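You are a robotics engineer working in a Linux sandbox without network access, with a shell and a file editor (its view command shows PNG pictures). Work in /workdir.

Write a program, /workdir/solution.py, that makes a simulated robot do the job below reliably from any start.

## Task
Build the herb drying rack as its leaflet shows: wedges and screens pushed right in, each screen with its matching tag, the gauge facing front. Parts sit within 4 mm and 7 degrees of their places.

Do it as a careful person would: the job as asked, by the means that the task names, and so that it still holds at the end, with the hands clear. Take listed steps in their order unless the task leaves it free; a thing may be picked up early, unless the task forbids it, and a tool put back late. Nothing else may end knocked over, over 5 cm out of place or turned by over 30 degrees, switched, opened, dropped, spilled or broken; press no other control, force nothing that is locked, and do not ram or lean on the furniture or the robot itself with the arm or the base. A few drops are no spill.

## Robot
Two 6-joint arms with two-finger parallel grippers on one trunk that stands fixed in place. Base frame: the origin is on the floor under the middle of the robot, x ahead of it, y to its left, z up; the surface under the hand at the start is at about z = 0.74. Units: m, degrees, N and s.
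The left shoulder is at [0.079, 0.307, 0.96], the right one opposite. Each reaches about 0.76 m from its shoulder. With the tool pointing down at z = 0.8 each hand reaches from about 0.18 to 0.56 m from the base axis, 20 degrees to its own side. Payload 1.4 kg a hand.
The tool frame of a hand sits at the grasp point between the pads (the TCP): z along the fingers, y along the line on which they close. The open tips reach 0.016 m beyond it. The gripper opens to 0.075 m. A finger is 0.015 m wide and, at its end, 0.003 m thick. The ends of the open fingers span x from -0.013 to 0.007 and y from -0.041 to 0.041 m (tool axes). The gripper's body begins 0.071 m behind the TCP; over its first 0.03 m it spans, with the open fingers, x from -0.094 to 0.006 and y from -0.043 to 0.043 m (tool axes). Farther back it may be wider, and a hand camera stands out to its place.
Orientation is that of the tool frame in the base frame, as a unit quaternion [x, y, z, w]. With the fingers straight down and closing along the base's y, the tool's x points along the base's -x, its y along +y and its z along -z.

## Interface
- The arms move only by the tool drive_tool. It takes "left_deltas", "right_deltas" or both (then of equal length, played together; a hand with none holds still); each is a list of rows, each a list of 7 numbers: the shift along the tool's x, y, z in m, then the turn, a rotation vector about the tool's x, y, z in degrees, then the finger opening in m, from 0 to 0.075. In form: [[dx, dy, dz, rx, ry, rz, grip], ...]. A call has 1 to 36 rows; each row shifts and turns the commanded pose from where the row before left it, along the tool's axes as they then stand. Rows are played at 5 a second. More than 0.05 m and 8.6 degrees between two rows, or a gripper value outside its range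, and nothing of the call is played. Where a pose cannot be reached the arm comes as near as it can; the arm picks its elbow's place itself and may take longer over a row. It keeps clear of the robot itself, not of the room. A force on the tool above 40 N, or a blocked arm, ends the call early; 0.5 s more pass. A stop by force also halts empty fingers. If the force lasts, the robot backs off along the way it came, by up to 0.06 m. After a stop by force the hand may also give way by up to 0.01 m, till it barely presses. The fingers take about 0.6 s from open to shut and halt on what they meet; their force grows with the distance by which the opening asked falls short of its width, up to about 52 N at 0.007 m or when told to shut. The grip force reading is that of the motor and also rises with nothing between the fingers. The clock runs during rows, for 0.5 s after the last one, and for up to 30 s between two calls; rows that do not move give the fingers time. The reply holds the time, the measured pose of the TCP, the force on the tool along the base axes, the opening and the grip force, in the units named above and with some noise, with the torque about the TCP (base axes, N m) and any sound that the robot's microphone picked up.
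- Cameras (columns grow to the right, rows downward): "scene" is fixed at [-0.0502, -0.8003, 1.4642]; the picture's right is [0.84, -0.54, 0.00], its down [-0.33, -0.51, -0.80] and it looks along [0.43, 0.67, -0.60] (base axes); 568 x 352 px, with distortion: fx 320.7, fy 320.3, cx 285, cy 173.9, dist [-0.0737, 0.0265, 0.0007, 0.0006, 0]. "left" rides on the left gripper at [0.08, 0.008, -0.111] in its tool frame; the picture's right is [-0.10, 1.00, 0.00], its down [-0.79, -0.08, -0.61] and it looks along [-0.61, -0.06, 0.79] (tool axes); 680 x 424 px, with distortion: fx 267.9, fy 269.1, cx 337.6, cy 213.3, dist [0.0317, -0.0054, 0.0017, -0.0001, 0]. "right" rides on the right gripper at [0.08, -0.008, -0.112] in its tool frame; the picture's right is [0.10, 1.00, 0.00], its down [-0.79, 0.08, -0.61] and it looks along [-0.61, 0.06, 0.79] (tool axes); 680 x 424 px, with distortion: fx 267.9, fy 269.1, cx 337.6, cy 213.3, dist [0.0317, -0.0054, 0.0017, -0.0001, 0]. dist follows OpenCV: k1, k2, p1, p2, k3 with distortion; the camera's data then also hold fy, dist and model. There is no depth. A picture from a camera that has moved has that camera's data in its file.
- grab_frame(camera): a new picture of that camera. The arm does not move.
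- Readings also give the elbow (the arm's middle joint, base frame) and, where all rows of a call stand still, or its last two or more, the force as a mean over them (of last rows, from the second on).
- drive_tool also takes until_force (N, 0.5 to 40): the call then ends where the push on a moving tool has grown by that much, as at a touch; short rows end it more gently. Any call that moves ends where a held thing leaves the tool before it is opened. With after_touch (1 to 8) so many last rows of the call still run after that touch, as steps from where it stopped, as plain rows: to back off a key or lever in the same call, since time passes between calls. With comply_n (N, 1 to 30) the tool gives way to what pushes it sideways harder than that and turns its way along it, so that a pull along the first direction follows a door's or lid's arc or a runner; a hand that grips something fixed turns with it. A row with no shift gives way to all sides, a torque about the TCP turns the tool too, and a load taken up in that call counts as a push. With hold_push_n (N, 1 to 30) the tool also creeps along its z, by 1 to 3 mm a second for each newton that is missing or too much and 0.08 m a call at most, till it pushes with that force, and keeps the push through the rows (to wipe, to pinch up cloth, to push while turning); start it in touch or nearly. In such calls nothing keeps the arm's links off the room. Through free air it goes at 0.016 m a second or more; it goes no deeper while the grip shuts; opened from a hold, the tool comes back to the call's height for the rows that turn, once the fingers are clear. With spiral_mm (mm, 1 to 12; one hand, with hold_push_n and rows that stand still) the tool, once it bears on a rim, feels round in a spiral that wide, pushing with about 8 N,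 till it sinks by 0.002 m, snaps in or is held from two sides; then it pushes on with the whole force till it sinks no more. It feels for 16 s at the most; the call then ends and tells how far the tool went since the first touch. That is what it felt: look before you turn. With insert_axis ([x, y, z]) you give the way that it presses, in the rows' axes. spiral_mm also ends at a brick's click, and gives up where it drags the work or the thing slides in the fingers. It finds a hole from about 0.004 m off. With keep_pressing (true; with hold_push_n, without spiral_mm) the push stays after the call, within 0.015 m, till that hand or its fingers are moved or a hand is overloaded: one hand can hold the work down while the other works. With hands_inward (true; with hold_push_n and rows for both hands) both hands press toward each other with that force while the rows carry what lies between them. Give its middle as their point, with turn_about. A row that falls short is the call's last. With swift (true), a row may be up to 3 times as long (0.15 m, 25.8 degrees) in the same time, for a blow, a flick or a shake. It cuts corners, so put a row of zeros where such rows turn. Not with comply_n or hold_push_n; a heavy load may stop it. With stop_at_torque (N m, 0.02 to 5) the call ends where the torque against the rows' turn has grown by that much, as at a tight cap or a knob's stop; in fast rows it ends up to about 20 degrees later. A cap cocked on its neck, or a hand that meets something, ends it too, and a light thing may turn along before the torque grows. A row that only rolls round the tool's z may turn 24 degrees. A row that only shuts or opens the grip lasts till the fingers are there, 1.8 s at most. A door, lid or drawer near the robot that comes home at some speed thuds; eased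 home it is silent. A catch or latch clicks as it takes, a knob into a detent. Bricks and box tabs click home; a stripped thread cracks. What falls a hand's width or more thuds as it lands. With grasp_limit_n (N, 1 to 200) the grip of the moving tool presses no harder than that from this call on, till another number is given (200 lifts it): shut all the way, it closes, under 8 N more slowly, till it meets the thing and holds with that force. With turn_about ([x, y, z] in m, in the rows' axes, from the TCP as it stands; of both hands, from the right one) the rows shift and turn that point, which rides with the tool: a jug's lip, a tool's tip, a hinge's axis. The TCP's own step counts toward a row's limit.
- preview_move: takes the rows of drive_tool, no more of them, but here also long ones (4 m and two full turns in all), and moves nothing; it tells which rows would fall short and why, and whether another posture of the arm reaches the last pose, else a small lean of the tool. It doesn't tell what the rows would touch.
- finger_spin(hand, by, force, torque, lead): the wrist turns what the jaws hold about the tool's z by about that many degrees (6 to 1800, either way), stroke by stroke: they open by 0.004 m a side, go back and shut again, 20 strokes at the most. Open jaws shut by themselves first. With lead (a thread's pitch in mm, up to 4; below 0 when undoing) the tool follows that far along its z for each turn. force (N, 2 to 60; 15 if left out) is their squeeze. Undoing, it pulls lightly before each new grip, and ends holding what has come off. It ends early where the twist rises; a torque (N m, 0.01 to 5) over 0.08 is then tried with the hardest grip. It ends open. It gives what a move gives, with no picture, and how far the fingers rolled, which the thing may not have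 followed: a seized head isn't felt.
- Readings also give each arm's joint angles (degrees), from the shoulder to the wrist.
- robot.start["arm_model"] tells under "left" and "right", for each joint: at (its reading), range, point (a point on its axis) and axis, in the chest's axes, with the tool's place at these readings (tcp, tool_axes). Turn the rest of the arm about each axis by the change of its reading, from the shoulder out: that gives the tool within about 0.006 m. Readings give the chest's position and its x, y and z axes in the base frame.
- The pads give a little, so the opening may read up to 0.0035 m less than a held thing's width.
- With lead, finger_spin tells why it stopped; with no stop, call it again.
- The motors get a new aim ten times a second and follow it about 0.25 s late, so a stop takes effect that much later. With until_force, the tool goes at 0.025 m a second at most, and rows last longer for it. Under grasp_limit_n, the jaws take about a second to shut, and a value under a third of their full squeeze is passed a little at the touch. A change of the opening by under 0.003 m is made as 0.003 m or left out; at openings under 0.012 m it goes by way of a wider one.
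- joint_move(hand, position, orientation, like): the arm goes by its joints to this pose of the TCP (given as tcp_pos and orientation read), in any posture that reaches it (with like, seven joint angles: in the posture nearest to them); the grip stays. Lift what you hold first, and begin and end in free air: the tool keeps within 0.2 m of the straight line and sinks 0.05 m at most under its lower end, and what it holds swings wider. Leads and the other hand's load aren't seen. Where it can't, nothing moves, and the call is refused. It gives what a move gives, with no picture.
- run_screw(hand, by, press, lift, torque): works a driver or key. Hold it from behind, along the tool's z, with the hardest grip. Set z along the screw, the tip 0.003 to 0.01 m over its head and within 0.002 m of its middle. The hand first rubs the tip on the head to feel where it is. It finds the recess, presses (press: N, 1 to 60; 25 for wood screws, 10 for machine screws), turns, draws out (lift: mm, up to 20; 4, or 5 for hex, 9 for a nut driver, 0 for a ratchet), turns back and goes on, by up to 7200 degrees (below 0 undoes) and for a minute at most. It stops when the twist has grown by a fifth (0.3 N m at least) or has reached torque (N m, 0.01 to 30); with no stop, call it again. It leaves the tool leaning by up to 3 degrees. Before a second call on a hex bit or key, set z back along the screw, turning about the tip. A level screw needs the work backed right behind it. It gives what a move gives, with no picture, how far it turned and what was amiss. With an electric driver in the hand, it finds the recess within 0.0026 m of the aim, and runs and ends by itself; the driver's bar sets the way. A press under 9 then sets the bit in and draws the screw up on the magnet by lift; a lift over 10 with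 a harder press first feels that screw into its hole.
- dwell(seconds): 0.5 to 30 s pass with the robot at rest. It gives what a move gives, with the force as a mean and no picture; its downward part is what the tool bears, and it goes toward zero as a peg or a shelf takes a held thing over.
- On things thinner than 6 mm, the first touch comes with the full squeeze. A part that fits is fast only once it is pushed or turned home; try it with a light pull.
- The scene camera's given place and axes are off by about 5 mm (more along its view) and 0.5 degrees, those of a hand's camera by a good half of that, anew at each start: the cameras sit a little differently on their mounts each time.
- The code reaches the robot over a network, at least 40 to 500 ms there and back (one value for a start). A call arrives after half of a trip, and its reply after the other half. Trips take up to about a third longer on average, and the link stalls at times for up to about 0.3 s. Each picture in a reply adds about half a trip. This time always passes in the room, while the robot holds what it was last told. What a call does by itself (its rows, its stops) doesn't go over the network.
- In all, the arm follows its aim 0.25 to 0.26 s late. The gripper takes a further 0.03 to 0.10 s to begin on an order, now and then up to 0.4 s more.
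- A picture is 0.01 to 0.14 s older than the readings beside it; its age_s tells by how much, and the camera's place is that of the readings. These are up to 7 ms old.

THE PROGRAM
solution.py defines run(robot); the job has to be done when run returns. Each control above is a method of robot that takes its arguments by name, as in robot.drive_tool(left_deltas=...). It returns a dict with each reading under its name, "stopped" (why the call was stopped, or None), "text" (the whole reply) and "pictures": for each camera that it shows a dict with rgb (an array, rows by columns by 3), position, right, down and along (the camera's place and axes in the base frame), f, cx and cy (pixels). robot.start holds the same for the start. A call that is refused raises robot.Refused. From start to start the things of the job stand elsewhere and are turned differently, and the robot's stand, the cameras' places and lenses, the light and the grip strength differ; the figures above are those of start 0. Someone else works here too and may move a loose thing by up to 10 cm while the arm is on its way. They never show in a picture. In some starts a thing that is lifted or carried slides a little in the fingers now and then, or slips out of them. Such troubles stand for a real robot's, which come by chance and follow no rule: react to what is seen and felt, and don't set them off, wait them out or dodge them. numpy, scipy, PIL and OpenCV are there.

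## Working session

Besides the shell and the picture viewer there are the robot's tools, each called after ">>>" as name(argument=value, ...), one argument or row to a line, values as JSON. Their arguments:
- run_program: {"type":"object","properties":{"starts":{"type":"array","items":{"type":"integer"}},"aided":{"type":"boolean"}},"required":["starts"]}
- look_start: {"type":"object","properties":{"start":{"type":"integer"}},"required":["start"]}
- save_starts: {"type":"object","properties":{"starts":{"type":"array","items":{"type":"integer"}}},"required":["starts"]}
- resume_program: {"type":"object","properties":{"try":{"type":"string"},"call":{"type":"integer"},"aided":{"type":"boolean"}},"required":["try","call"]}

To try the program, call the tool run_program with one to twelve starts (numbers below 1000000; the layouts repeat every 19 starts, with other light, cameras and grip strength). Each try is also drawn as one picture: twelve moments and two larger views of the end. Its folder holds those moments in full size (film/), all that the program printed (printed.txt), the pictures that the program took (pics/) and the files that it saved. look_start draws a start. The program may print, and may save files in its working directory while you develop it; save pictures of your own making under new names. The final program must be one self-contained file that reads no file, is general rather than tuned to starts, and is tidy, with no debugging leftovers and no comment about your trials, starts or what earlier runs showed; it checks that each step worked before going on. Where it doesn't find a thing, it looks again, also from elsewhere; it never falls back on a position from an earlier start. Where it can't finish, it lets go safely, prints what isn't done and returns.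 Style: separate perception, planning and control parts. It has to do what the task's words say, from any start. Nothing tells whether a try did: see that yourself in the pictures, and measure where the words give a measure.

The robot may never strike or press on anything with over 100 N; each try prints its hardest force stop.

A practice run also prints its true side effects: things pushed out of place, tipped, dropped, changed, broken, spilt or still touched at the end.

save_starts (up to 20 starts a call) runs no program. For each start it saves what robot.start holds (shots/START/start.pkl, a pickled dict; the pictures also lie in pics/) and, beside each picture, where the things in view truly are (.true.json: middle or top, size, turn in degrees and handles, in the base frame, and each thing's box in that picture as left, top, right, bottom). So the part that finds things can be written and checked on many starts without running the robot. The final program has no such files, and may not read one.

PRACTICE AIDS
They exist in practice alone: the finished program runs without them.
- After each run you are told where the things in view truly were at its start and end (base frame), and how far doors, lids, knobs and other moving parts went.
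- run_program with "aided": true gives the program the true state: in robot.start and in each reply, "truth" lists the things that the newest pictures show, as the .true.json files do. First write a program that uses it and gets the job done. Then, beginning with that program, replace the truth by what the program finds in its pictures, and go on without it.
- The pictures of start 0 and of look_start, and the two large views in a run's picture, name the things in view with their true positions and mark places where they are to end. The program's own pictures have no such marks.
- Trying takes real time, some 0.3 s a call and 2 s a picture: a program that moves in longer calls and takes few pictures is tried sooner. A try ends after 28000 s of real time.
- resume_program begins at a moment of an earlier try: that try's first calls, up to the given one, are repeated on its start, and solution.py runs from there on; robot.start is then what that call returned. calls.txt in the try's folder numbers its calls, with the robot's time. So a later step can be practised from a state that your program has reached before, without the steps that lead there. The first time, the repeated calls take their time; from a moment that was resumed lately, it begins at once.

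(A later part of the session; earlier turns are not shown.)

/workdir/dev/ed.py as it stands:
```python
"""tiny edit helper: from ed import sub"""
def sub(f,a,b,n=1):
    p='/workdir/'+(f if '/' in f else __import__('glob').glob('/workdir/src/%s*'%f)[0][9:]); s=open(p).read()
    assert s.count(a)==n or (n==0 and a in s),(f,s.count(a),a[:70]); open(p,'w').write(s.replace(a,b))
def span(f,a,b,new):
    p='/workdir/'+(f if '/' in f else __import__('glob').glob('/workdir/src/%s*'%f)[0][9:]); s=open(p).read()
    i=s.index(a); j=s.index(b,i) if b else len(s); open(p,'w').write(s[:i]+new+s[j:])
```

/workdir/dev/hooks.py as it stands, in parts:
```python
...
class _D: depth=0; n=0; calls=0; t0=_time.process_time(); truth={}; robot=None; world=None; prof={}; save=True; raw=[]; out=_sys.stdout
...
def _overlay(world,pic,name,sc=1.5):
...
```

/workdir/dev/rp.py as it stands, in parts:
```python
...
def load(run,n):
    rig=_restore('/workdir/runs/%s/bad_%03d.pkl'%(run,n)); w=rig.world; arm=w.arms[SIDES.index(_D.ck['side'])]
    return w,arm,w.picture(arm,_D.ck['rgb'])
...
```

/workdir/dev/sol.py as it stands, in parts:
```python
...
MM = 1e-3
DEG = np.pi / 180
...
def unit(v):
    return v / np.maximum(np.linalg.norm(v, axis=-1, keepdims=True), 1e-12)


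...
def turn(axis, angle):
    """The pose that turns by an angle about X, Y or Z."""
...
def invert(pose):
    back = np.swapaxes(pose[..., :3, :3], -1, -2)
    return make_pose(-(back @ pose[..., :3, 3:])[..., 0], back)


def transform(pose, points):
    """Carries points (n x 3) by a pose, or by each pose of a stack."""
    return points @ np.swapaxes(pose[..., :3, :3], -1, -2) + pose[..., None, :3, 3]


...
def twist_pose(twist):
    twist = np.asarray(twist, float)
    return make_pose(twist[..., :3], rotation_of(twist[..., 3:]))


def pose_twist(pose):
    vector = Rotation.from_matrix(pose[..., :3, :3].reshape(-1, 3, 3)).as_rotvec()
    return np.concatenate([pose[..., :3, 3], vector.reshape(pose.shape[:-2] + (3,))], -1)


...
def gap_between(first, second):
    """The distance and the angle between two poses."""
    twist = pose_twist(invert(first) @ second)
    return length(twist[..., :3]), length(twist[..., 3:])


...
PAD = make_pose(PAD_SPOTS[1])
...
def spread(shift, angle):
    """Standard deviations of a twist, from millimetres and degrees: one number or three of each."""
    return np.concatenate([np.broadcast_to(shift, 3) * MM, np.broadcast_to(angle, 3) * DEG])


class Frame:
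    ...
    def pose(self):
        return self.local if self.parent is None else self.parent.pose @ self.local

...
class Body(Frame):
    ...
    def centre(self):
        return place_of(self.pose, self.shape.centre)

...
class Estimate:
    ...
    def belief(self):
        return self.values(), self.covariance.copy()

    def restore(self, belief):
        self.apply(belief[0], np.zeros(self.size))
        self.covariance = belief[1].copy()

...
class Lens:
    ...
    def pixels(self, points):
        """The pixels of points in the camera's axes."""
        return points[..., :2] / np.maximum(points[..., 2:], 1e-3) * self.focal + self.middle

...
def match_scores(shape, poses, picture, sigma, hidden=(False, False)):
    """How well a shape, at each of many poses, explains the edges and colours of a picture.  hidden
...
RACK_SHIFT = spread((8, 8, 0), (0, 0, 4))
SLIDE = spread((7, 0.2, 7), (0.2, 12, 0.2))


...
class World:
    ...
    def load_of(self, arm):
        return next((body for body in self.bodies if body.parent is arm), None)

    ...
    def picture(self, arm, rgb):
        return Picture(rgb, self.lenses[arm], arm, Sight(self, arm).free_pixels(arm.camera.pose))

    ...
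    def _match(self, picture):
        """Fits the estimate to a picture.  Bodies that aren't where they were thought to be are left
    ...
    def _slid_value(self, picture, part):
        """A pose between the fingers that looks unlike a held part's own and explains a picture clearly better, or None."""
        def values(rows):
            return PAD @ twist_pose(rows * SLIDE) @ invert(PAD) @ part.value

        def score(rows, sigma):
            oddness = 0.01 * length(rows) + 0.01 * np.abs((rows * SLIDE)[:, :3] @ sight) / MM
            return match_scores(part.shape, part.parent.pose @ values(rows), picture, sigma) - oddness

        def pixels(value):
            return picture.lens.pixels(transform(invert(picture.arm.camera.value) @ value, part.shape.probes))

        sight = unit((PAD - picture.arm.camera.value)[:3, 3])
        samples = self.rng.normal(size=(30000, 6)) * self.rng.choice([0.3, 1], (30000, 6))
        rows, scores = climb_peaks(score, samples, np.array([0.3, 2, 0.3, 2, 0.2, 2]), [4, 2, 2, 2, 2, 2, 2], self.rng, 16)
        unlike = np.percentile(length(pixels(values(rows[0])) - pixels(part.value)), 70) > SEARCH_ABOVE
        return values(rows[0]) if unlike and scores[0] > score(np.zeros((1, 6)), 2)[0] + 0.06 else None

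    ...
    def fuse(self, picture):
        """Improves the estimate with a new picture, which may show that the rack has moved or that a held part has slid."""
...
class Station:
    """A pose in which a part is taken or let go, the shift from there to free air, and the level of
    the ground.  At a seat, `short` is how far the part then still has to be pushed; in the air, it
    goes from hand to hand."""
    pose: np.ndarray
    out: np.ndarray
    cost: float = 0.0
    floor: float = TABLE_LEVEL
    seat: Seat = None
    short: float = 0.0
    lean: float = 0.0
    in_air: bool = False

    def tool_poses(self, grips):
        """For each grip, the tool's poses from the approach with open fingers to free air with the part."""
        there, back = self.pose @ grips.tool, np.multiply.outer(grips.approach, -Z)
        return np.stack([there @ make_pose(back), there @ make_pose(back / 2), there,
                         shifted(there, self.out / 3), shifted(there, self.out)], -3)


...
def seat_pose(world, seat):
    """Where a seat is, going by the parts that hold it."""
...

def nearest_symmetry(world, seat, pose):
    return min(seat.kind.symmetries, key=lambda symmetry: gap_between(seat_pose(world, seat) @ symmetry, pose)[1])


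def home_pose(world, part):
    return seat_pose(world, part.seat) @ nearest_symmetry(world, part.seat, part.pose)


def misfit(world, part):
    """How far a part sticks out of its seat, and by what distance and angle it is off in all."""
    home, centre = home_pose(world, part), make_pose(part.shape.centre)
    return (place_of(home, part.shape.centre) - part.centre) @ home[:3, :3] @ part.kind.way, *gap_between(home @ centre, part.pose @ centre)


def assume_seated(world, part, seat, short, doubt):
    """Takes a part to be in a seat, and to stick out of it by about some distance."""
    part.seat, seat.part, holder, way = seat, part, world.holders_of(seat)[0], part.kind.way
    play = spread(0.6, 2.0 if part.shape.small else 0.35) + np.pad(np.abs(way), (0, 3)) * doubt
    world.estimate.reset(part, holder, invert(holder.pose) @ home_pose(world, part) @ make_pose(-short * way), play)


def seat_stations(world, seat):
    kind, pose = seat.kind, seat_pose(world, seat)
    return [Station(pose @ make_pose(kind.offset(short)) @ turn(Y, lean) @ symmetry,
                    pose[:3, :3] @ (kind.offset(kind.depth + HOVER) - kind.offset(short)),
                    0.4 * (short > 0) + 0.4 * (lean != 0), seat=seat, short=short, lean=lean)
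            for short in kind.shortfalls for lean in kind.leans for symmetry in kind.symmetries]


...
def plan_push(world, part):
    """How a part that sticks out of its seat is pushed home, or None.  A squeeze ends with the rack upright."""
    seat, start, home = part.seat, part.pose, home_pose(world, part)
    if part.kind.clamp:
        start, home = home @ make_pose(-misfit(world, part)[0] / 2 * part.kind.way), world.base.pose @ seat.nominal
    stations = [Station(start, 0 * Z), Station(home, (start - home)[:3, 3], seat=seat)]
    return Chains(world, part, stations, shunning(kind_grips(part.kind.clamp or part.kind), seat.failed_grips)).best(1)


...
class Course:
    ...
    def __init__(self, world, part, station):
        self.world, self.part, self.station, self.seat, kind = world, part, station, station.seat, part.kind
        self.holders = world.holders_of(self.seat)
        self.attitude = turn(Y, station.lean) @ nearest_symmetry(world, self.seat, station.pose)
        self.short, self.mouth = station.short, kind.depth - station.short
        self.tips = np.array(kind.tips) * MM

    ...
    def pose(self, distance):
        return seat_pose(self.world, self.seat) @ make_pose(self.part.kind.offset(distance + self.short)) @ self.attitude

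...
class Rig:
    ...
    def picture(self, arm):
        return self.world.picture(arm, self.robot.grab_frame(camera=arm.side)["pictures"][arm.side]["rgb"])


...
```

```bash
cd /workdir && grep -a "in hand moved" runs/0{17,18,19,20,21,22,23,24,25,26,27,28}*/log.txt | awk '{ s=$0; gsub(/.*\[/,"",s); gsub(/\]/,"",s); n=split(s,a," "); m=0; for(i=1;i<=n;i++){v=a[i]<0?-a[i]:a[i]; if(v>m)m=v}; if(m>4) print }' | sed 's/  */ /g' | cut -c1-130; export OMP_NUM_THREADS=1 OPENBLAS_NUM_THREADS=1; cat dev/rp.py; python3 dev/rp.py 028_start0 100
```

```text
runs/019_start0/log.txt: 8 c98 in hand moved [16.5 -0.8 16.8 -0.3 -0.3 -0.2]
runs/023_start0/log.txt: 4 c130 in hand moved [-4.9 -0.3 7.9 -0.7 0.8 0.8]
runs/023_start0/log.txt: 14 c150 in hand moved [ -5. 0.2 -5.6 0.3 -25. -0.3]
runs/023_start0/log.txt: 16 c161 in hand moved [17.5 -0.3 0.6 -1. -1.9 -0.3]
runs/023_start0/log.txt: 17 c163 in hand moved [-3.6 0.5 2.1 -1.5 20.2 -0.7]
runs/024_start0/log.txt: 5 c130 in hand moved [-6. -0.6 10.1 -0.5 -0.8 1.2]
runs/024_start0/log.txt: 8 c137 in hand moved [ 5.4 0.4 -9.1 -0.5 1.1 -0.3]
runs/024_start0/log.txt: 12 c166 in hand moved [-7.8 0.1 11.5 -0.2 0.5 0.6]
runs/024_start0/log.txt: 13 c168 in hand moved [ 6.9 0.3 -11.2 -0.2 0.9 -0.3]
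runs/026_start0/log.txt: 41 c260 in hand moved [ -3. -0. -2.5 -0. -16.6 -0. ]
runs/027_start0/log.txt: 15 c303 in hand moved [ 0. -0.1 -0.2 -0.2 -4.2 0.1]
runs/028_start0/log.txt: 23 c288 in hand moved [ 0.4 0. 0.7 -0.2 4.4 -0.2]
runs/028_start0/log.txt: 69 c412 in hand moved [ 1.2 0. 1.1 -0.2 20.1 0.1]
runs/028_start0/log.txt: 75 c414 in hand moved [-1.4 -0.4 1.7 0.1 -7.1 0.1]
"""replay a saved fuse: python3 rp.py RUN N [seeds]"""
import sys; exec(open('/workdir/dev/sol.py').read().split('def run(robot)')[0].split('# ---- dev hooks ----')[0]); exec(open('/workdir/dev/hooks.py').read())
def load(run,n):
    rig=_restore('/workdir/runs/%s/bad_%03d.pkl'%(run,n)); w=rig.world; arm=w.arms[SIDES.index(_D.ck['side'])]
    return w,arm,w.picture(arm,_D.ck['rgb'])
if __name__=='__main__':
    _os.chdir('/workdir/v'); _D.save=False
    for seed in range(int(sys.argv[3]) if len(sys.argv)>3 else 1):
        w,arm,pic=load(sys.argv[1],int(sys.argv[2])); w.rng=np.random.default_rng(seed); p=w.load_of(arm)
        if seed==0: _overlay(w,pic,'prior')
        v=p and p.value; w.fuse(pic)
        if p: print(pose_twist(invert(PAD)@p.value@invert(v)@PAD)/(MM,MM,MM,DEG,DEG,DEG))
        if seed==0: _overlay(w,pic,'post')
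    cv2.imwrite('a.png',np.hstack([cv2.imread('o_prior.jpg'),cv2.imread('o_post.jpg')]))
    2 c412  pic 100 left OK 0.88 lavt 0.81/0.5/301
    2 c412      in hand moved [ 1.3  0.   1.  -0.3 20.2  0.2]
[ 1.3  0.   1.  -0.3 20.2  0.2]
```

```bash
cd /workdir && ./lb 028 170 | tail -60; tail -1 runs/028_start0/log.txt
```

```text
c253 ==== STEP nettle tag
c253 plan nettle tag l36 c1.81 (-118.7 333.9 34.2|-0.2 -50.2 0.1) > (3.3 43.3 80.9|0.1 -55.1 -0.1) short 0
c277 SEATED nettle tag off (0.3 0.1 0.5|1.1 0.1 0.0) nominal (-0.6 0.2 0.7|1.1 0.2 0.0)
c277 ==== STEP calendula screen
c277 plan calendula screen r14 c0.61 (24.0 204.8 19.8|0.2 -40.0 0.1) > (0.3 0.2 106.0|-0.2 -40.0 0.0) short 0
c308 SEATED calendula screen off (-3.1 -0.8 0.2|0.2 -0.2 0.2) nominal (-2.8 -0.4 0.3|0.0 -0.1 0.2)
c308 plan push calendula screen l14 c0.18 (-1.7 -0.4 92.9|-0.6 -75.2 0.7) > (1.5 0.6 92.9|-0.3 -75.0 0.1) short 0
c324 SEATED calendula screen off (-0.8 -0.8 0.1|0.2 0.2 -0.1) nominal (-0.3 -0.2 0.2|0.1 0.3 -0.0)
c324 ==== STEP calendula tag
c324 plan calendula tag l36 c1.51 (-119.8 395.8 34.2|0.9 -49.7 0.1) > (5.1 43.6 119.7|0.1 -49.8 -0.1) short 0
c358 SEATED calendula tag off (0.4 0.0 1.1|0.4 -0.6 -0.2) nominal (0.1 0.8 1.3|-0.1 -0.4 -0.3)
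c358 ==== STEP lavender screen
c358 plan lavender screen r14 c0.89 (-133.0 204.7 22.1|0.0 -20.0 0.1) > (-21.4 0.9 146.2|-0.2 -20.0 -0.0) short 25
c383 SEATED lavender screen off (-21.9 -1.6 0.1|-0.6 -0.0 0.1) nominal (-21.3 -1.1 0.2|-0.7 0.1 0.1)
c383 plan push lavender screen l14 c0.18 (-20.1 -0.6 131.0|-1.1 -75.0 0.5) > (1.8 0.5 130.9|-0.2 -75.0 0.0) short 0
c400 SEATED lavender screen off (-0.9 0.5 0.1|-0.0 -0.1 0.2) nominal (-0.3 0.7 0.1|-0.1 0.1 0.2)
c400 ==== STEP lavender tag
c400 plan lavender tag l36 c1.20 (-49.1 334.0 34.8|-0.2 -44.9 0.2) > (5.5 44.3 158.5|-0.3 -45.0 0.3) short 0
c412 ERR laven [-3.2 -0.7 -0.4] tilt 20/0
c412 path right 4s NONE
c414 ERR laven [ 0.6 -1.4 -1.4] tilt 13/0
c421 stir err [-2.3 0.7 -0.3] f [-0.1, -0.4, -0.2] rem 8.7/12 side [-2.4 0.6 -0. -2.3 0.6 -0. ]
c424 stir err [-2.1 0.8 0.8] f [0.0, -0.4, -0.1] rem 0.8/12 side [-2.2 0.9 -0.1 -2.1 0.9 -0. ]
c429 ERR laven [ 3.1 -1.5 -0.1] tilt 0/0
c431 ERR laven [ 3.1 -1.7 -0. ] tilt 0/0
c431 SEATED lavender tag off (-2.3 0.7 0.5|1.5 -1.0 0.1) nominal (-1.9 1.3 0.6|1.6 -0.9 0.1)
c431 plan push lavender tag r36 c0.82 (-3.0 45.1 151.2|1.1 -71.0 0.4) > (-0.4 44.8 150.9|-0.1 -70.1 0.0) short 0
c435 ERR laven [ 3.1 -1.2 0.1] tilt 0/0
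c439 ERR laven [ 3.1 -1.2 0.1] tilt 0/0
c446 SEATED lavender tag off (0.3 0.6 0.4|1.1 0.3 0.3) nominal (0.1 2.4 0.6|1.2 0.3 0.3)
c446 ==== STEP chamomile screen
c446 plan chamomile screen r14 c0.48 (27.8 -204.7 22.6|-0.0 -15.1 -0.1) > (4.7 0.5 184.6|-0.2 -15.0 -0.0) short 0
c472 SEATED chamomile screen off (-1.1 -0.3 -0.4|0.1 0.3 0.0) nominal (-0.6 -0.8 -0.4|0.1 0.4 0.0)
c472 ==== STEP chamomile tag
c472 plan chamomile tag l36 c1.23 (-49.0 396.2 34.7|-1.4 -44.8 0.0) > (5.6 43.2 196.0|0.2 -44.8 0.0) short 0
c499 SEATED chamomile tag off (0.4 -0.3 0.9|1.6 -0.8 -0.1) nominal (0.6 0.6 1.0|1.5 -0.8 -0.2)
c499 ==== STEP gauge
c499 plan gauge r14 c0.30 (80.1 -392.0 53.4|-90.3 -64.8 -0.8) > (75.1 -2.1 254.9|89.8 -65.1 0.2) short 0
c530 ERR gauge [-0. 1. -3.7] tilt 1/0
c532 SEATED gauge off (-0.2 1.1 -0.3|2.5 1.3 1.0) nominal (0.9 -0.8 -0.3|-177.3 1.1 1.1)
  117 c532  {'choose': (8, 29), 'plan_path': (44, 12), 'picture': (60, 3), 'fuse': (60, 56), 'take': (8, 17), 'ranked_views': (24, 12), 'observe': (8, 21), 'seek': (8, 0), 'advance': (11, 0), 'insert': (8, 46), 'next_move': (19, 117), 'sits_right': (11, 16), 'park': (5, 2), 'push_home': (3, 8)}
```

```bash
cd /workdir && export OMP_NUM_THREADS=1 OPENBLAS_NUM_THREADS=1; cat > dev/t20.py <<'E'
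import sys
exec(open('/workdir/dev/rp.py').read().split("if __name__")[0])
_os.chdir('/workdir/v'); _D.save=False
w,arm,pic=load(sys.argv[1],int(sys.argv[2])); p=w.load_of(arm)
b=w.estimate.belief(); v=p.value
w._match(pic); print(pic.fits[p], pose_twist(invert(PAD)@p.value@invert(v)@PAD)/(MM,MM,MM,DEG,DEG,DEG))
_overlay(w,pic,'prior')
print(match_scores(p.shape,p.pose[None],pic,2))
val=w._slid_value(pic,p); print(match_scores(p.shape,(p.parent.pose@val)[None],pic,2))
w.estimate.restore(b); w.fuse(pic); _overlay(w,pic,'post')
uv=pic.lens.pixels(transform(invert(pic.pose),p.centre[None]))[0]; x,y=int(1020-uv[0]*1.5),int(636-uv[1]*1.5)
raw=cv2.resize(_D.ck['rgb'][::-1,::-1,::-1],None,fx=1.5,fy=1.5)
cv2.imwrite('a.png',np.hstack([cv2.resize(im[max(y-110,0):y+110,x-110:x+110],None,fx=2,fy=2) for im in (raw,cv2.imread('o_prior.jpg'),cv2.imread('o_post.jpg'))]))
E
python3 dev/t20.py 028_start0 100
```

```text
Fit(edges=np.float64(0.7157624513743072), colour=np.float32(0.26373237), extent=np.float64(276.3751411462053)) [-0.2 -0.   0.  -0.1  0.2  0. ]
[0.5]
[0.6]
    2 c412  pic 100 left OK 0.88 lavt 0.82/0.5/301
    2 c412      in hand moved [ 1.2 -0.   1.1 -0.2 20.2  0.2]
```

View /workdir/v/a.png

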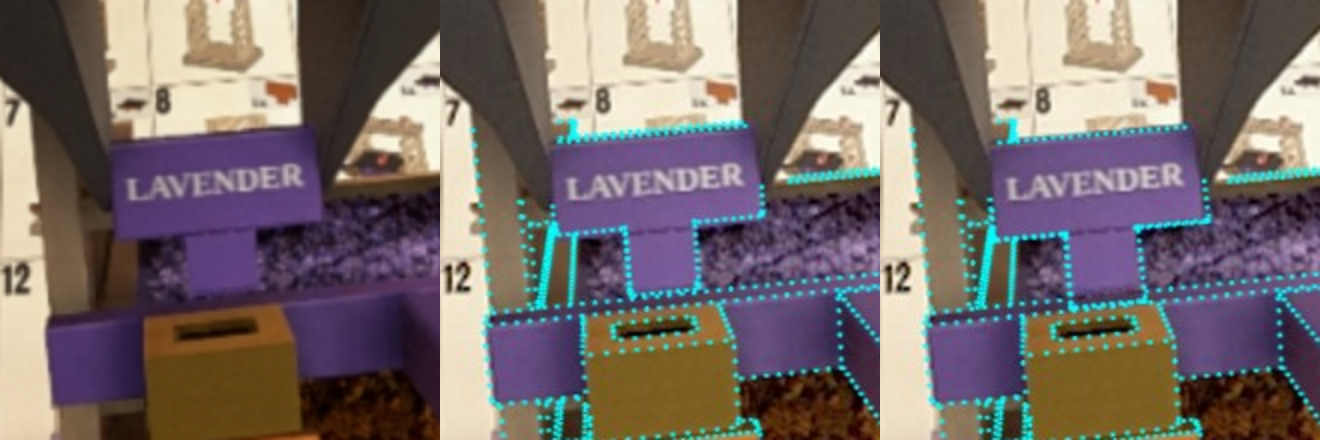

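```bash
cd /workdir/dev && cat > e1.py <<'E'
from ed import *
sub('44',"SLIDE = spread((7, 0.2, 7), (0.2, 12, 0.2))\n","HEAVY_SLIDE = spread((7, 0.2, 7), (0.2, 12, 0.2))\nLIGHT_SLIDE = spread((7, 0.2, 7), (0.2, 2, 0.2))\n")
sub('44',"twist_pose(rows * SLIDE) @ invert(PAD) @ part.value","twist_pose(rows * slide) @ invert(PAD) @ part.value")
sub('44',"np.abs((rows * SLIDE)[:, :3] @ sight)","np.abs((rows * slide)[:, :3] @ sight)")
sub('44',"        sight = unit((PAD - picture.arm.camera.value)[:3, 3])\n","        sight, slide = unit((PAD - picture.arm.camera.value)[:3, 3]), LIGHT_SLIDE if part.shape.small else HEAVY_SLIDE\n")
sub('52','''def nearest_symmetry(world, seat, pose):
    return min(seat.kind.symmetries, key=lambda symmetry: gap_between(seat_pose(world, seat) @ symmetry, pose)[1])


def home_pose(world, part):
    return seat_pose(world, part.seat) @ nearest_symmetry(world, part.seat, part.pose)


''','')
sub('52',"home, centre = home_pose(world, part), make_pose","home, centre = seat_pose(world, part.seat), make_pose")
sub('52',"invert(holder.pose) @ home_pose(world, part) @","invert(holder.pose) @ seat_pose(world, seat) @")
sub('52',"part.seat, part.pose, home_pose(world, part)","part.seat, part.pose, seat_pose(world, part.seat)")
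sub('52',"        self.attitude = turn(Y, station.lean) @ nearest_symmetry(world, self.seat, station.pose)\n","")
sub('52',"self.short)) @ self.attitude","self.short)) @ self.station.attitude")
sub('52',"    lean: float = 0.0\n","    attitude: np.ndarray = None\n")
sub('52','''the ground.  At a seat, `short` is how far the part then still has to be pushed; in the air, it
    goes from hand to hand."""''','''the ground.  At a seat, `short` is how far the part then still has to be pushed, and `attitude` how
    it is turned from the seat's axes; in the air, it goes from hand to hand."""''')
sub('52',"seat=seat, short=short, lean=lean)","seat=seat, short=short, attitude=turn(Y, lean) @ symmetry)")
E
PYTHONPATH=. python3 e1.py; grep -n "home_pose\|nearest_symmetry\|\.lean\b" ../src/*.py *.py | grep -v "^sol.py\|^e[0-9]" | cut -c1-120; cat ../src/54_views.py; sed -n 1,400p ../src/50_space.py
```

```text
hooks.py:51:    if self.parts[2].seat and abs(self.parts[2].pose[1,3]-getattr(_D,'lean',0))>1*MM: _D.lean=self.parts[2].
traces.py:29:_after(Builder,'sits_right',lambda r,b,p:_log('SEATED',p.seat.name,'off',_ps(invert(home_pose(b.world,p))@p
# ==================================================================================================
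# Planning: where to take pictures from
# ==================================================================================================

VIEW_ROOM = 4 * DEG
VIEW_CLEARANCE = 18 * MM
VIEWS_COMPARED = 24
AMPLE_EXTENT = 250          # pixels of edges by which a thing is known for sure


def point_rows(points):
    """How points shift with a twist about the origin: three rows for each point."""
    return np.vstack([np.hstack([np.eye(3), np.cross(np.eye(3), point).T]) for point in points])


def view_postures(world, arm, space, foci, distances, lowest, shunned):
    """Random free postures whose camera has one of the foci in view, from none of the shunned directions."""
    rng, count = world.rng, 1500
    focus = foci[rng.integers(len(foci), size=count)]
    outward = focus - arm.parent.pose[:3, 3]
    tools = aimed_tool(np.zeros(3), np.arctan2(outward[:, 1], outward[:, 0]) + rng.normal(0, 50 * DEG, count),
                       rng.uniform(-25, 95, count) * DEG, rng.normal(0, 40 * DEG, count))
    rays = unit(world.lenses[arm].rays(rng.uniform((190, 60), (490, 200), (count, 2))))
    in_tool = transform(arm.camera.value, rays * rng.uniform(*distances, (count, 1)))
    tools[:, :3, 3] = focus - (tools[:, :3, :3] @ in_tool[..., None])[..., 0]
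    joints, eyes = arm.joints_for(tools), place_of(tools, arm.camera.value[:3, 3])
    good = (joint_room(joints) > VIEW_ROOM) & (np.minimum(tools[:, 2, 3], eyes[:, 2]) > lowest)
    for eye in shunned:
        good &= (unit(eyes - focus) * unit(eye - focus)).sum(1) < np.cos(25 * DEG)
    joints = joints[good][:12 * VIEWS_COMPARED]
    return joints[space.clearance(joints, arm.opening) > VIEW_CLEARANCE][:VIEWS_COMPARED] if len(joints) else joints


def ranked_views(world, spaces, foci, distances, worth, lowest=0.0, shunned=()):
    """Pairs of an arm and its joints, the most worthwhile first; `spaces` has the room of each arm
    that may move, and worth(arm, sight) rates an arm as it stands."""
    views = []
    for arm, space in spaces.items():
        sight, present = Sight(world, arm), arm.joints
        for joints in view_postures(world, arm, space, np.reshape(foci, (-1, 3)), distances, lowest, shunned):
            arm.joints = joints
            views.append((worth(arm, sight) * np.exp(-0.25 * length((joints - present) * JOINT_LEVERS)), arm, joints))
            arm.joints = present
    return [(arm, joints) for value, arm, joints in sorted(views, key=lambda view: -view[0]) if value > 0]


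def measuring_worth(world, bodies, question):
    """Rates a view by how much it would sharpen some quantities, given as rows over the unknowns."""
    estimate = world.estimate
    before = np.trace(question @ estimate.covariance @ question.T)

    def worth(arm, sight):
        camera, information = arm.camera.pose, np.zeros((estimate.size, estimate.size))
        for body in bodies:
            few = body.shape.sketch[0][0]
            edges = sight.visible(camera, body, few).moved(body.pose)
            if len(edges) >= 8:
                _, _, rows, across, along = edge_geometry(sight.lens, camera, edges)
                share = len(body.shape.edges) / len(few)
                weights = edge_weights(0.3 * share, edges.labels, across, along * body.shape.spacing)
                weights *= min(share * along.sum() * body.shape.spacing / AMPLE_EXTENT, 1) ** 3
                jacobian = estimate.relative_jacobian(body, arm.camera)
                information += jacobian.T @ (edge_information(sight.lens, camera, edges, rows, weights) @ rows) @ jacobian
        return np.log(before / np.trace(question @ estimate.narrowed(information) @ question.T))

    return worth


def sharpness(sight, camera, points):
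    """From 0 to 1, how well a camera shows small things at points on the ground."""
    offsets = camera[:3, 3] - points
    return sight.sees(camera, points) * np.minimum(0.3 / length(offsets), 1) ** 2 * np.clip(1.5 * unit(offsets)[:, 2], 0, 1)


def covering_worth(points, needs):
    """Rates a view by how much it shows of ground that needs looking at."""
    return lambda arm, sight: needs @ sharpness(sight, arm.camera.pose, points)


# ==================================================================================================
# Planning: clearances and paths
# ==================================================================================================

AMPLE = 40 * MM             # clearances are not told apart beyond this
TRAVEL_CLEARANCE = 15 * MM
TRAVEL_HEIGHT = 45 * MM
TRAVEL_ROOM = 2 * DEG
SELF_CLEARANCE = 15 * MM
STEEPEST_TRAY = 20 * DEG

# The surroundings, with a margin for how they vary: in the board's frame the table, the wall on the
# left and the other things on the right, then the leaning leaflet; in the robot's frame its stand.
TABLE = np.array([block((-260, 900), 3000, (-200, -BOARD_THICKNESS))[0], block(3000, (570, 900), 3000)[0],
                  block((-200, 300), (-900, -590), (-50, 22))[0]])
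LEAFLET = shift_mm(200, -45, -BOARD_THICKNESS) @ turn(Y, 33 * DEG), np.array([block((0, 200), 600, (0, 340))[0]])
UNEXPLORED = np.array([block((-230, 260), 1100, (-50, 60))[0]])
STAND = np.array([block((-100, 175), 860, (775, 848))[0], block((-200, 40), 140, (0, 2000))[0]])

FINGER_SLACK = np.clip(-FINGER_POINTS[:, 2] * 0.03, 0, None)
MOVING_SPHERES = SPHERE_LINKS >= 2
ROOT_SPHERES = np.flatnonzero(SPHERE_LINKS <= 1)
HAND_SPHERES = np.flatnonzero(SPHERE_LINKS == 6)
HAND_OUTLINE = np.vstack([box_corners(HAND_BODY), both_fingers(finger_corners(FINGER_SECTIONS), 10 * MM)])


def hand_spheres(opening):
    """Centres and radii, in the tool's axes, that cover a hand."""
    spheres = ARM_SPHERES[6]
    return (np.vstack([both_fingers(FINGER_POINTS, opening), spheres[:, :3]]),
            np.concatenate([FINGER_SLACK, FINGER_SLACK, spheres[:, 3]]))


def coarse_spheres(arm, joints, opening, load=None):
    """A few spheres that cover an arm, its fingers and what they hold, for each row of joints."""
    links = arm.links_at(joints)
    fingers = both_fingers(np.array([[0, 2, 6], [-8, 5, -14], [-5, 10, -40], [-35, 10, -40], [-70, 12, -58]]) * MM, opening)
    radii = np.tile(np.array([13, 20, 22, 24, 28]) * MM, 2)
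    if load is not None:
        fingers = np.vstack([fingers, transform(load.value, load.shape.probes[::4])])
        radii = np.pad(radii, (0, len(fingers) - len(radii)), constant_values=3 * MM)
    centres = np.concatenate([sphere_centres(links), transform(links[..., 6, :, :], fingers)], -2)
    return centres, np.broadcast_to(np.concatenate([SPHERE_RADII, radii]), centres.shape[:-1])


class Solids:
    """Boxes at their poses, and the clearance of groups of spheres from them."""

    def __init__(self, placed):
        self.items = []
        for pose, boxes in placed:
            corners = transform(pose, box_corners(boxes))
            self.items.append((invert(pose), boxes, corners.min(0), corners.max(0)))

    def clearance(self, centres, radii, limit=AMPLE):
        """centres is groups x spheres x 3; the result has one number, up to a limit, for each group."""
        result = np.full(len(centres), limit)
        lows, highs = centres - radii[:, None], centres + radii[:, None]
        group_lows, group_highs = lows.min(1), highs.max(1)
        for back, boxes, low, high in self.items:
            groups = np.flatnonzero(((group_lows < high + result[:, None]) & (group_highs > low - result[:, None])).all(1))
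            reach = result[groups, None]
            near = lows[groups, :, 2] < high[2] + reach
            for axis in (0, 1):
                near &= (lows[groups, :, axis] < high[axis] + reach) & (highs[groups, :, axis] > low[axis] - reach)
            rows, spheres = np.nonzero(near)
            distances = box_distance(transform(back, centres[groups[rows], spheres]), boxes).min(1) - radii[spheres]
            np.minimum.at(result, groups[rows], distances)
        return result


def sphere_gaps(centres, radii, others, other_radii):
    """The least gap between each group of spheres and other spheres, which may be fixed."""
    squares = ((centres ** 2).sum(-1)[..., None] + (others ** 2).sum(-1)[..., None, :]
               - 2 * centres @ np.swapaxes(others, -1, -2))
    return (np.sqrt(np.maximum(squares, 0)) - radii[..., None] - other_radii).min((-1, -2))


class Space:
    """The room that an arm has.  `moved` maps bodies to other poses than their own, or to None to
    leave them out; `other_joints` are postures of the other arm to keep clear of, if not its own."""

    def __init__(self, world, arm, moved=None, other_joints=None):
        self.arm, self.load = arm, world.load_of(arm)
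        other = world.other_arm(arm)
        other_load = None if other_joints is None else world.load_of(other)
        poses = {body: body.pose for body in world.bodies if body.known and body not in (self.load, other_load)}
        poses.update(moved or {})
        placed = [(pose, body.shape.boxes) for body, pose in poses.items() if pose is not None]
        placed += [(np.eye(4), UNEXPLORED)] * world.searching
        self.solids = Solids([(np.eye(4), TABLE), *placed, LEAFLET, (world.robot.pose, STAND)])
        other_joints = other.joints[None] if other_joints is None else np.reshape(other_joints, (-1, 6))
        centres, radii = coarse_spheres(other, other_joints, other.opening, other_load)
        self.others = centres.reshape(-1, 3), radii.ravel()

    def apart(self, joints):
        """The least clearance from the other arm in any of some postures."""
        return sphere_gaps(*coarse_spheres(self.arm, joints, FULL_OPENING, self.load), *self.others).min() - SELF_CLEARANCE

    def clearance(self, joints, opening, load=None, limit=AMPLE):
        """For each row of joints, the least gap of the arm, and of a load given as points in the
        tool's axes, to anything else."""
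        links = self.arm.links_at(joints)
        points, radii = hand_spheres(opening)
        if load is not None:
            points, radii = np.vstack([points, load]), np.pad(radii, (0, len(load)))
        arm_centres = sphere_centres(links)
        between = MOVING_SPHERES & (SPHERE_LINKS < 6)
        centres = np.concatenate([transform(links[:, 6], points), arm_centres[:, between]], 1)
        radii = np.concatenate([radii, SPHERE_RADII[between]])
        gaps = [self.solids.clearance(centres, radii, limit)]
        bulk = np.flatnonzero((radii > 5 * MM) | (np.arange(len(radii)) % 9 == 0))
        gaps.append(sphere_gaps(arm_centres[:, HAND_SPHERES], SPHERE_RADII[HAND_SPHERES],
                                arm_centres[:, ROOT_SPHERES], SPHERE_RADII[ROOT_SPHERES]))
        if len(self.others[0]):
            gaps.append(sphere_gaps(centres[:, bulk], radii[bulk], *self.others) - SELF_CLEARANCE)
            gaps.append(sphere_gaps(arm_centres, SPHERE_RADII, *self.others) - SELF_CLEARANCE)
        return np.min(gaps, 0)


def cheapest_route(weights, most_legs=5):
    """The nodes on the cheapest way from node 0 to node 1."""
    costs, sources = weights[0], []
    for _ in range(most_legs - 1):
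        totals = costs[:, None] + weights
        sources.append(totals.argmin(0))
        costs = totals.min(0)
    route = [1]
    for previous in reversed(sources):
        route.insert(0, previous[route[0]])
    return [node for node, _ in itertools.groupby([0, *route])] if np.isfinite(costs[1]) else None


def free_route(nodes, blockage, most_checks):
    """A short way along straight legs from node 0 to node 1, or None.  blockage(i, j) gives a point
    at which a leg is blocked, if any; legs that pass near such points are tried last."""
    lengths = length(nodes[:, None] - nodes)
    weights, checked = (lengths ** 1.15 + 0.02) * (1 - np.eye(len(nodes))), np.zeros(lengths.shape, bool)
    for _ in range(most_checks):
        route = cheapest_route(weights)
        leg = route and next((leg for leg in zip(route, route[1:]) if not checked[leg]), None)
        if leg is None:
            return route
        checked[leg], point = True, blockage(*leg)
        if point is not None:
            away = length(nodes - point)
            weights += ~checked * 0.1 * np.exp((lengths ** 2 - (away[:, None] + away) ** 2) / 0.1 ** 2)
            weights[leg] = np.inf
    return None


JOINT_LEVERS = np.array([0.5, 0.5, 0.45, 0.28, 0.2, 0.12])


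def joint_line(start, end, spacing):
    count = 1 + int(length((end - start) * JOINT_LEVERS) / spacing)
    return np.linspace(start, end, count + 1)


def plan_path(world, arm, goal, opening, space=None):
    """Closely spaced joint rows from where an arm is to a goal, with the clearance at each, or None."""
    space, start, part, rng = space or Space(world, arm), arm.joints, world.load_of(arm), world.rng
    load = None if part is None else transform(part.value, part.shape.probes)
    ends, outline = np.array([start, goal]), HAND_OUTLINE if part is None else np.vstack([HAND_OUTLINE, load])
    end_gaps, end_rooms = space.clearance(ends, opening, load), joint_room(ends)

    def allowed(joints):
        away = length((joints[:, None] - ends) * JOINT_LEVERS)
        needed = np.minimum((end_gaps - 0.7 * MM - 0.1 * np.minimum(away, 0.01) + 0.15 * np.maximum(away - 0.02, 0)).min(1),
                            TRAVEL_CLEARANCE)
        good = joint_room(joints) >= min(TRAVEL_ROOM, end_rooms.min() - 0.01 * DEG)
        poses = arm.links_at(np.vstack([joints, ends]))[:, 6]
        heights = transform(poses, outline)[..., 2].min(1)
        good &= heights[:-2] >= np.minimum((heights[-2:] - 4 * MM + 0.3 * np.maximum(away - 0.03, 0)).min(1), TRAVEL_HEIGHT)
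        if part is not None and part.kind.level:
            uprights = (poses @ part.value)[:, 2, 2]
            good &= uprights[:-2] >= min(np.cos(STEEPEST_TRAY), uprights[-2:].min() - 0.02)
        if good.any():
            good[good] = space.clearance(joints[good], opening, load) >= needed[good]
        return good

    def blockage(i, j):
        line = joint_line(nodes[i], nodes[j], 6 * MM)
        for rows in (line[2::6], line):
            blocked = rows[~allowed(rows)]
            if len(blocked):
                return blocked[len(blocked) // 2] * JOINT_LEVERS
        return None

    tools = arm.links_at(ends)[:, 6]
    escapes = np.array([shifted(tool, distance * way) for tool in tools for way in (Z, -X, -tool[:3, 2])
                        for distance in (0.02, 0.045, 0.08)])
    for count in (0, 60, 200, 400):
        fractions = np.clip(rng.uniform(-0.4, 1.4, count), 0, 1)
        scale = rng.choice([0.03, 0.07, 0.14, 0.24], (count, 1))
        vias = shifted(blend(*tools, fractions), scale * (rng.normal(0, 0.6, (count, 3)) + (-0.3, 0, 0.7)))
        vias[:, :3, :3] = turn(Z, rng.normal(0, 2 * scale[:, 0]))[:, :3, :3] @ vias[:, :3, :3]
        loose = start + fractions[:, None] * (goal - start) + 0.6 * scale * rng.normal(size=(count, 6)) / JOINT_LEVERS
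        vias = np.vstack([arm.joints_for(escapes), arm.joints_for(vias), loose[::2]])
        nodes = np.vstack([ends, vias[allowed(vias)]])
        path = free_route(nodes * JOINT_LEVERS, blockage, 12 + count // 2)
        if path is not None:
            rows = np.vstack([start, *(joint_line(nodes[i], nodes[j], 3 * MM)[1:] for i, j in zip(path, path[1:]))])
            return rows, space.clearance(rows, opening, load)
    return None


def parking_postures(world, arm, postures):
    """Raised postures of an arm, those first that best keep out of the way of the other arm's postures."""
    rng, count = world.rng, 200
    side = np.sign(ARM_ROOTS[arm.side][1, 3])
    places = rng.uniform((0.18, 0.1, 0.98), (0.36, 0.6, 1.15), (count, 3)) * (1, side, 1)
    tools = aimed_tool(places, side * rng.uniform(-20, 50, count) * DEG, rng.uniform(5, 60, count) * DEG)
    joints = arm.joints_for(world.robot.pose @ tools)
    good = joint_room(joints) > 2 * TRAVEL_ROOM
    good &= Space(world, arm, other_joints=postures).clearance(joints, arm.opening) > 0.7 * AMPLE
    others = world.other_arm(arm).links_at(postures)[:, 6, :3, 3]
    apart = length(transform(world.robot.pose, places[good])[:, None] - others).min(1)
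    return joints[good][np.argsort(0.2 * length((joints[good] - arm.joints) * JOINT_LEVERS) - np.minimum(apart, 0.45))]
```

```bash
cd /workdir && grep -a "LEAN\|==== " runs/026_start0/log.txt runs/028_start0/log.txt | cut -d: -f2 | sed 's/  */ /g' | tr '\n' ';'; cat src/00_head.py; cat dev/ed.py; tail -30 runs/028_start0/printed.txt | cut -c1-200
```

```text
 0 c122 ==== STEP right wedge; 7 c145 LEAN -8.9; 8 c149 LEAN -0.5; 10 c164 ==== STEP left wedge; 14 c176 LEAN -1.5; 16 c181 LEAN 9.9; 18 c187 LEAN 0.9; 19 c189 LEAN -0.4; 21 c212 ==== STEP nettle screen; 37 c253 LEAN 1.1; 37 c253 ==== STEP nettle tag; 54 c299 LEAN -0.2; 0 c253 ==== STEP nettle tag; 15 c277 ==== STEP calendula screen; 27 c308 LEAN 1.3; 29 c312 LEAN -0.2; 32 c324 LEAN 1.7; 32 c324 ==== STEP calendula tag; 37 c328 LEAN -0.1; 43 c358 LEAN 1.6; 43 c358 ==== STEP lavender screen; 51 c369 LEAN 0.2; 62 c400 ==== STEP lavender tag; 82 c446 ==== STEP chamomile screen; 85 c454 LEAN 1.9; 93 c470 LEAN 0.5; 95 c472 ==== STEP chamomile tag; 107 c499 ==== STEP gauge;"""Builds the herb drying rack with a two-armed robot.

The file has these parts, each using only those before it:

  Geometry     poses, boxes and lines of sight
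  Parts        the shapes of the kit, how each part can be held, and where it belongs
  Arms         kinematics, bulk and the ways in which a light arm differs from its readings
  Perception   one estimate of the arms' errors and all poses, fitted to edges in the pictures
  Planning     clearances, paths, camera views, grips and regrips
  Control      moving the arms and fingers, and pushing
  Task         the steps of the leaflet, each checked before the next

All poses are kept in the frame of the work board: its origin is the middle of the board's top,
x points away from the robot, y to the robot's left and z up.
"""

import itertools
from contextlib import suppress
from dataclasses import dataclass, replace
from functools import cache, cached_property

import cv2
import numpy as np
from scipy.spatial import ConvexHull
from scipy.spatial.transform import Rotation


"""tiny edit helper: from ed import sub"""
def sub(f,a,b,n=1):
    p='/workdir/'+(f if '/' in f else __import__('glob').glob('/workdir/src/%s*'%f)[0][9:]); s=open(p).read()
    assert s.count(a)==n or (n==0 and a in s),(f,s.count(a),a[:70]); open(p,'w').write(s.replace(a,b))
def span(f,a,b,new):
    p='/workdir/'+(f if '/' in f else __import__('glob').glob('/workdir/src/%s*'%f)[0][9:]); s=open(p).read()
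    i=s.index(a); j=s.index(b,i) if b else len(s); open(p,'w').write(s[:i]+new+s[j:])
```

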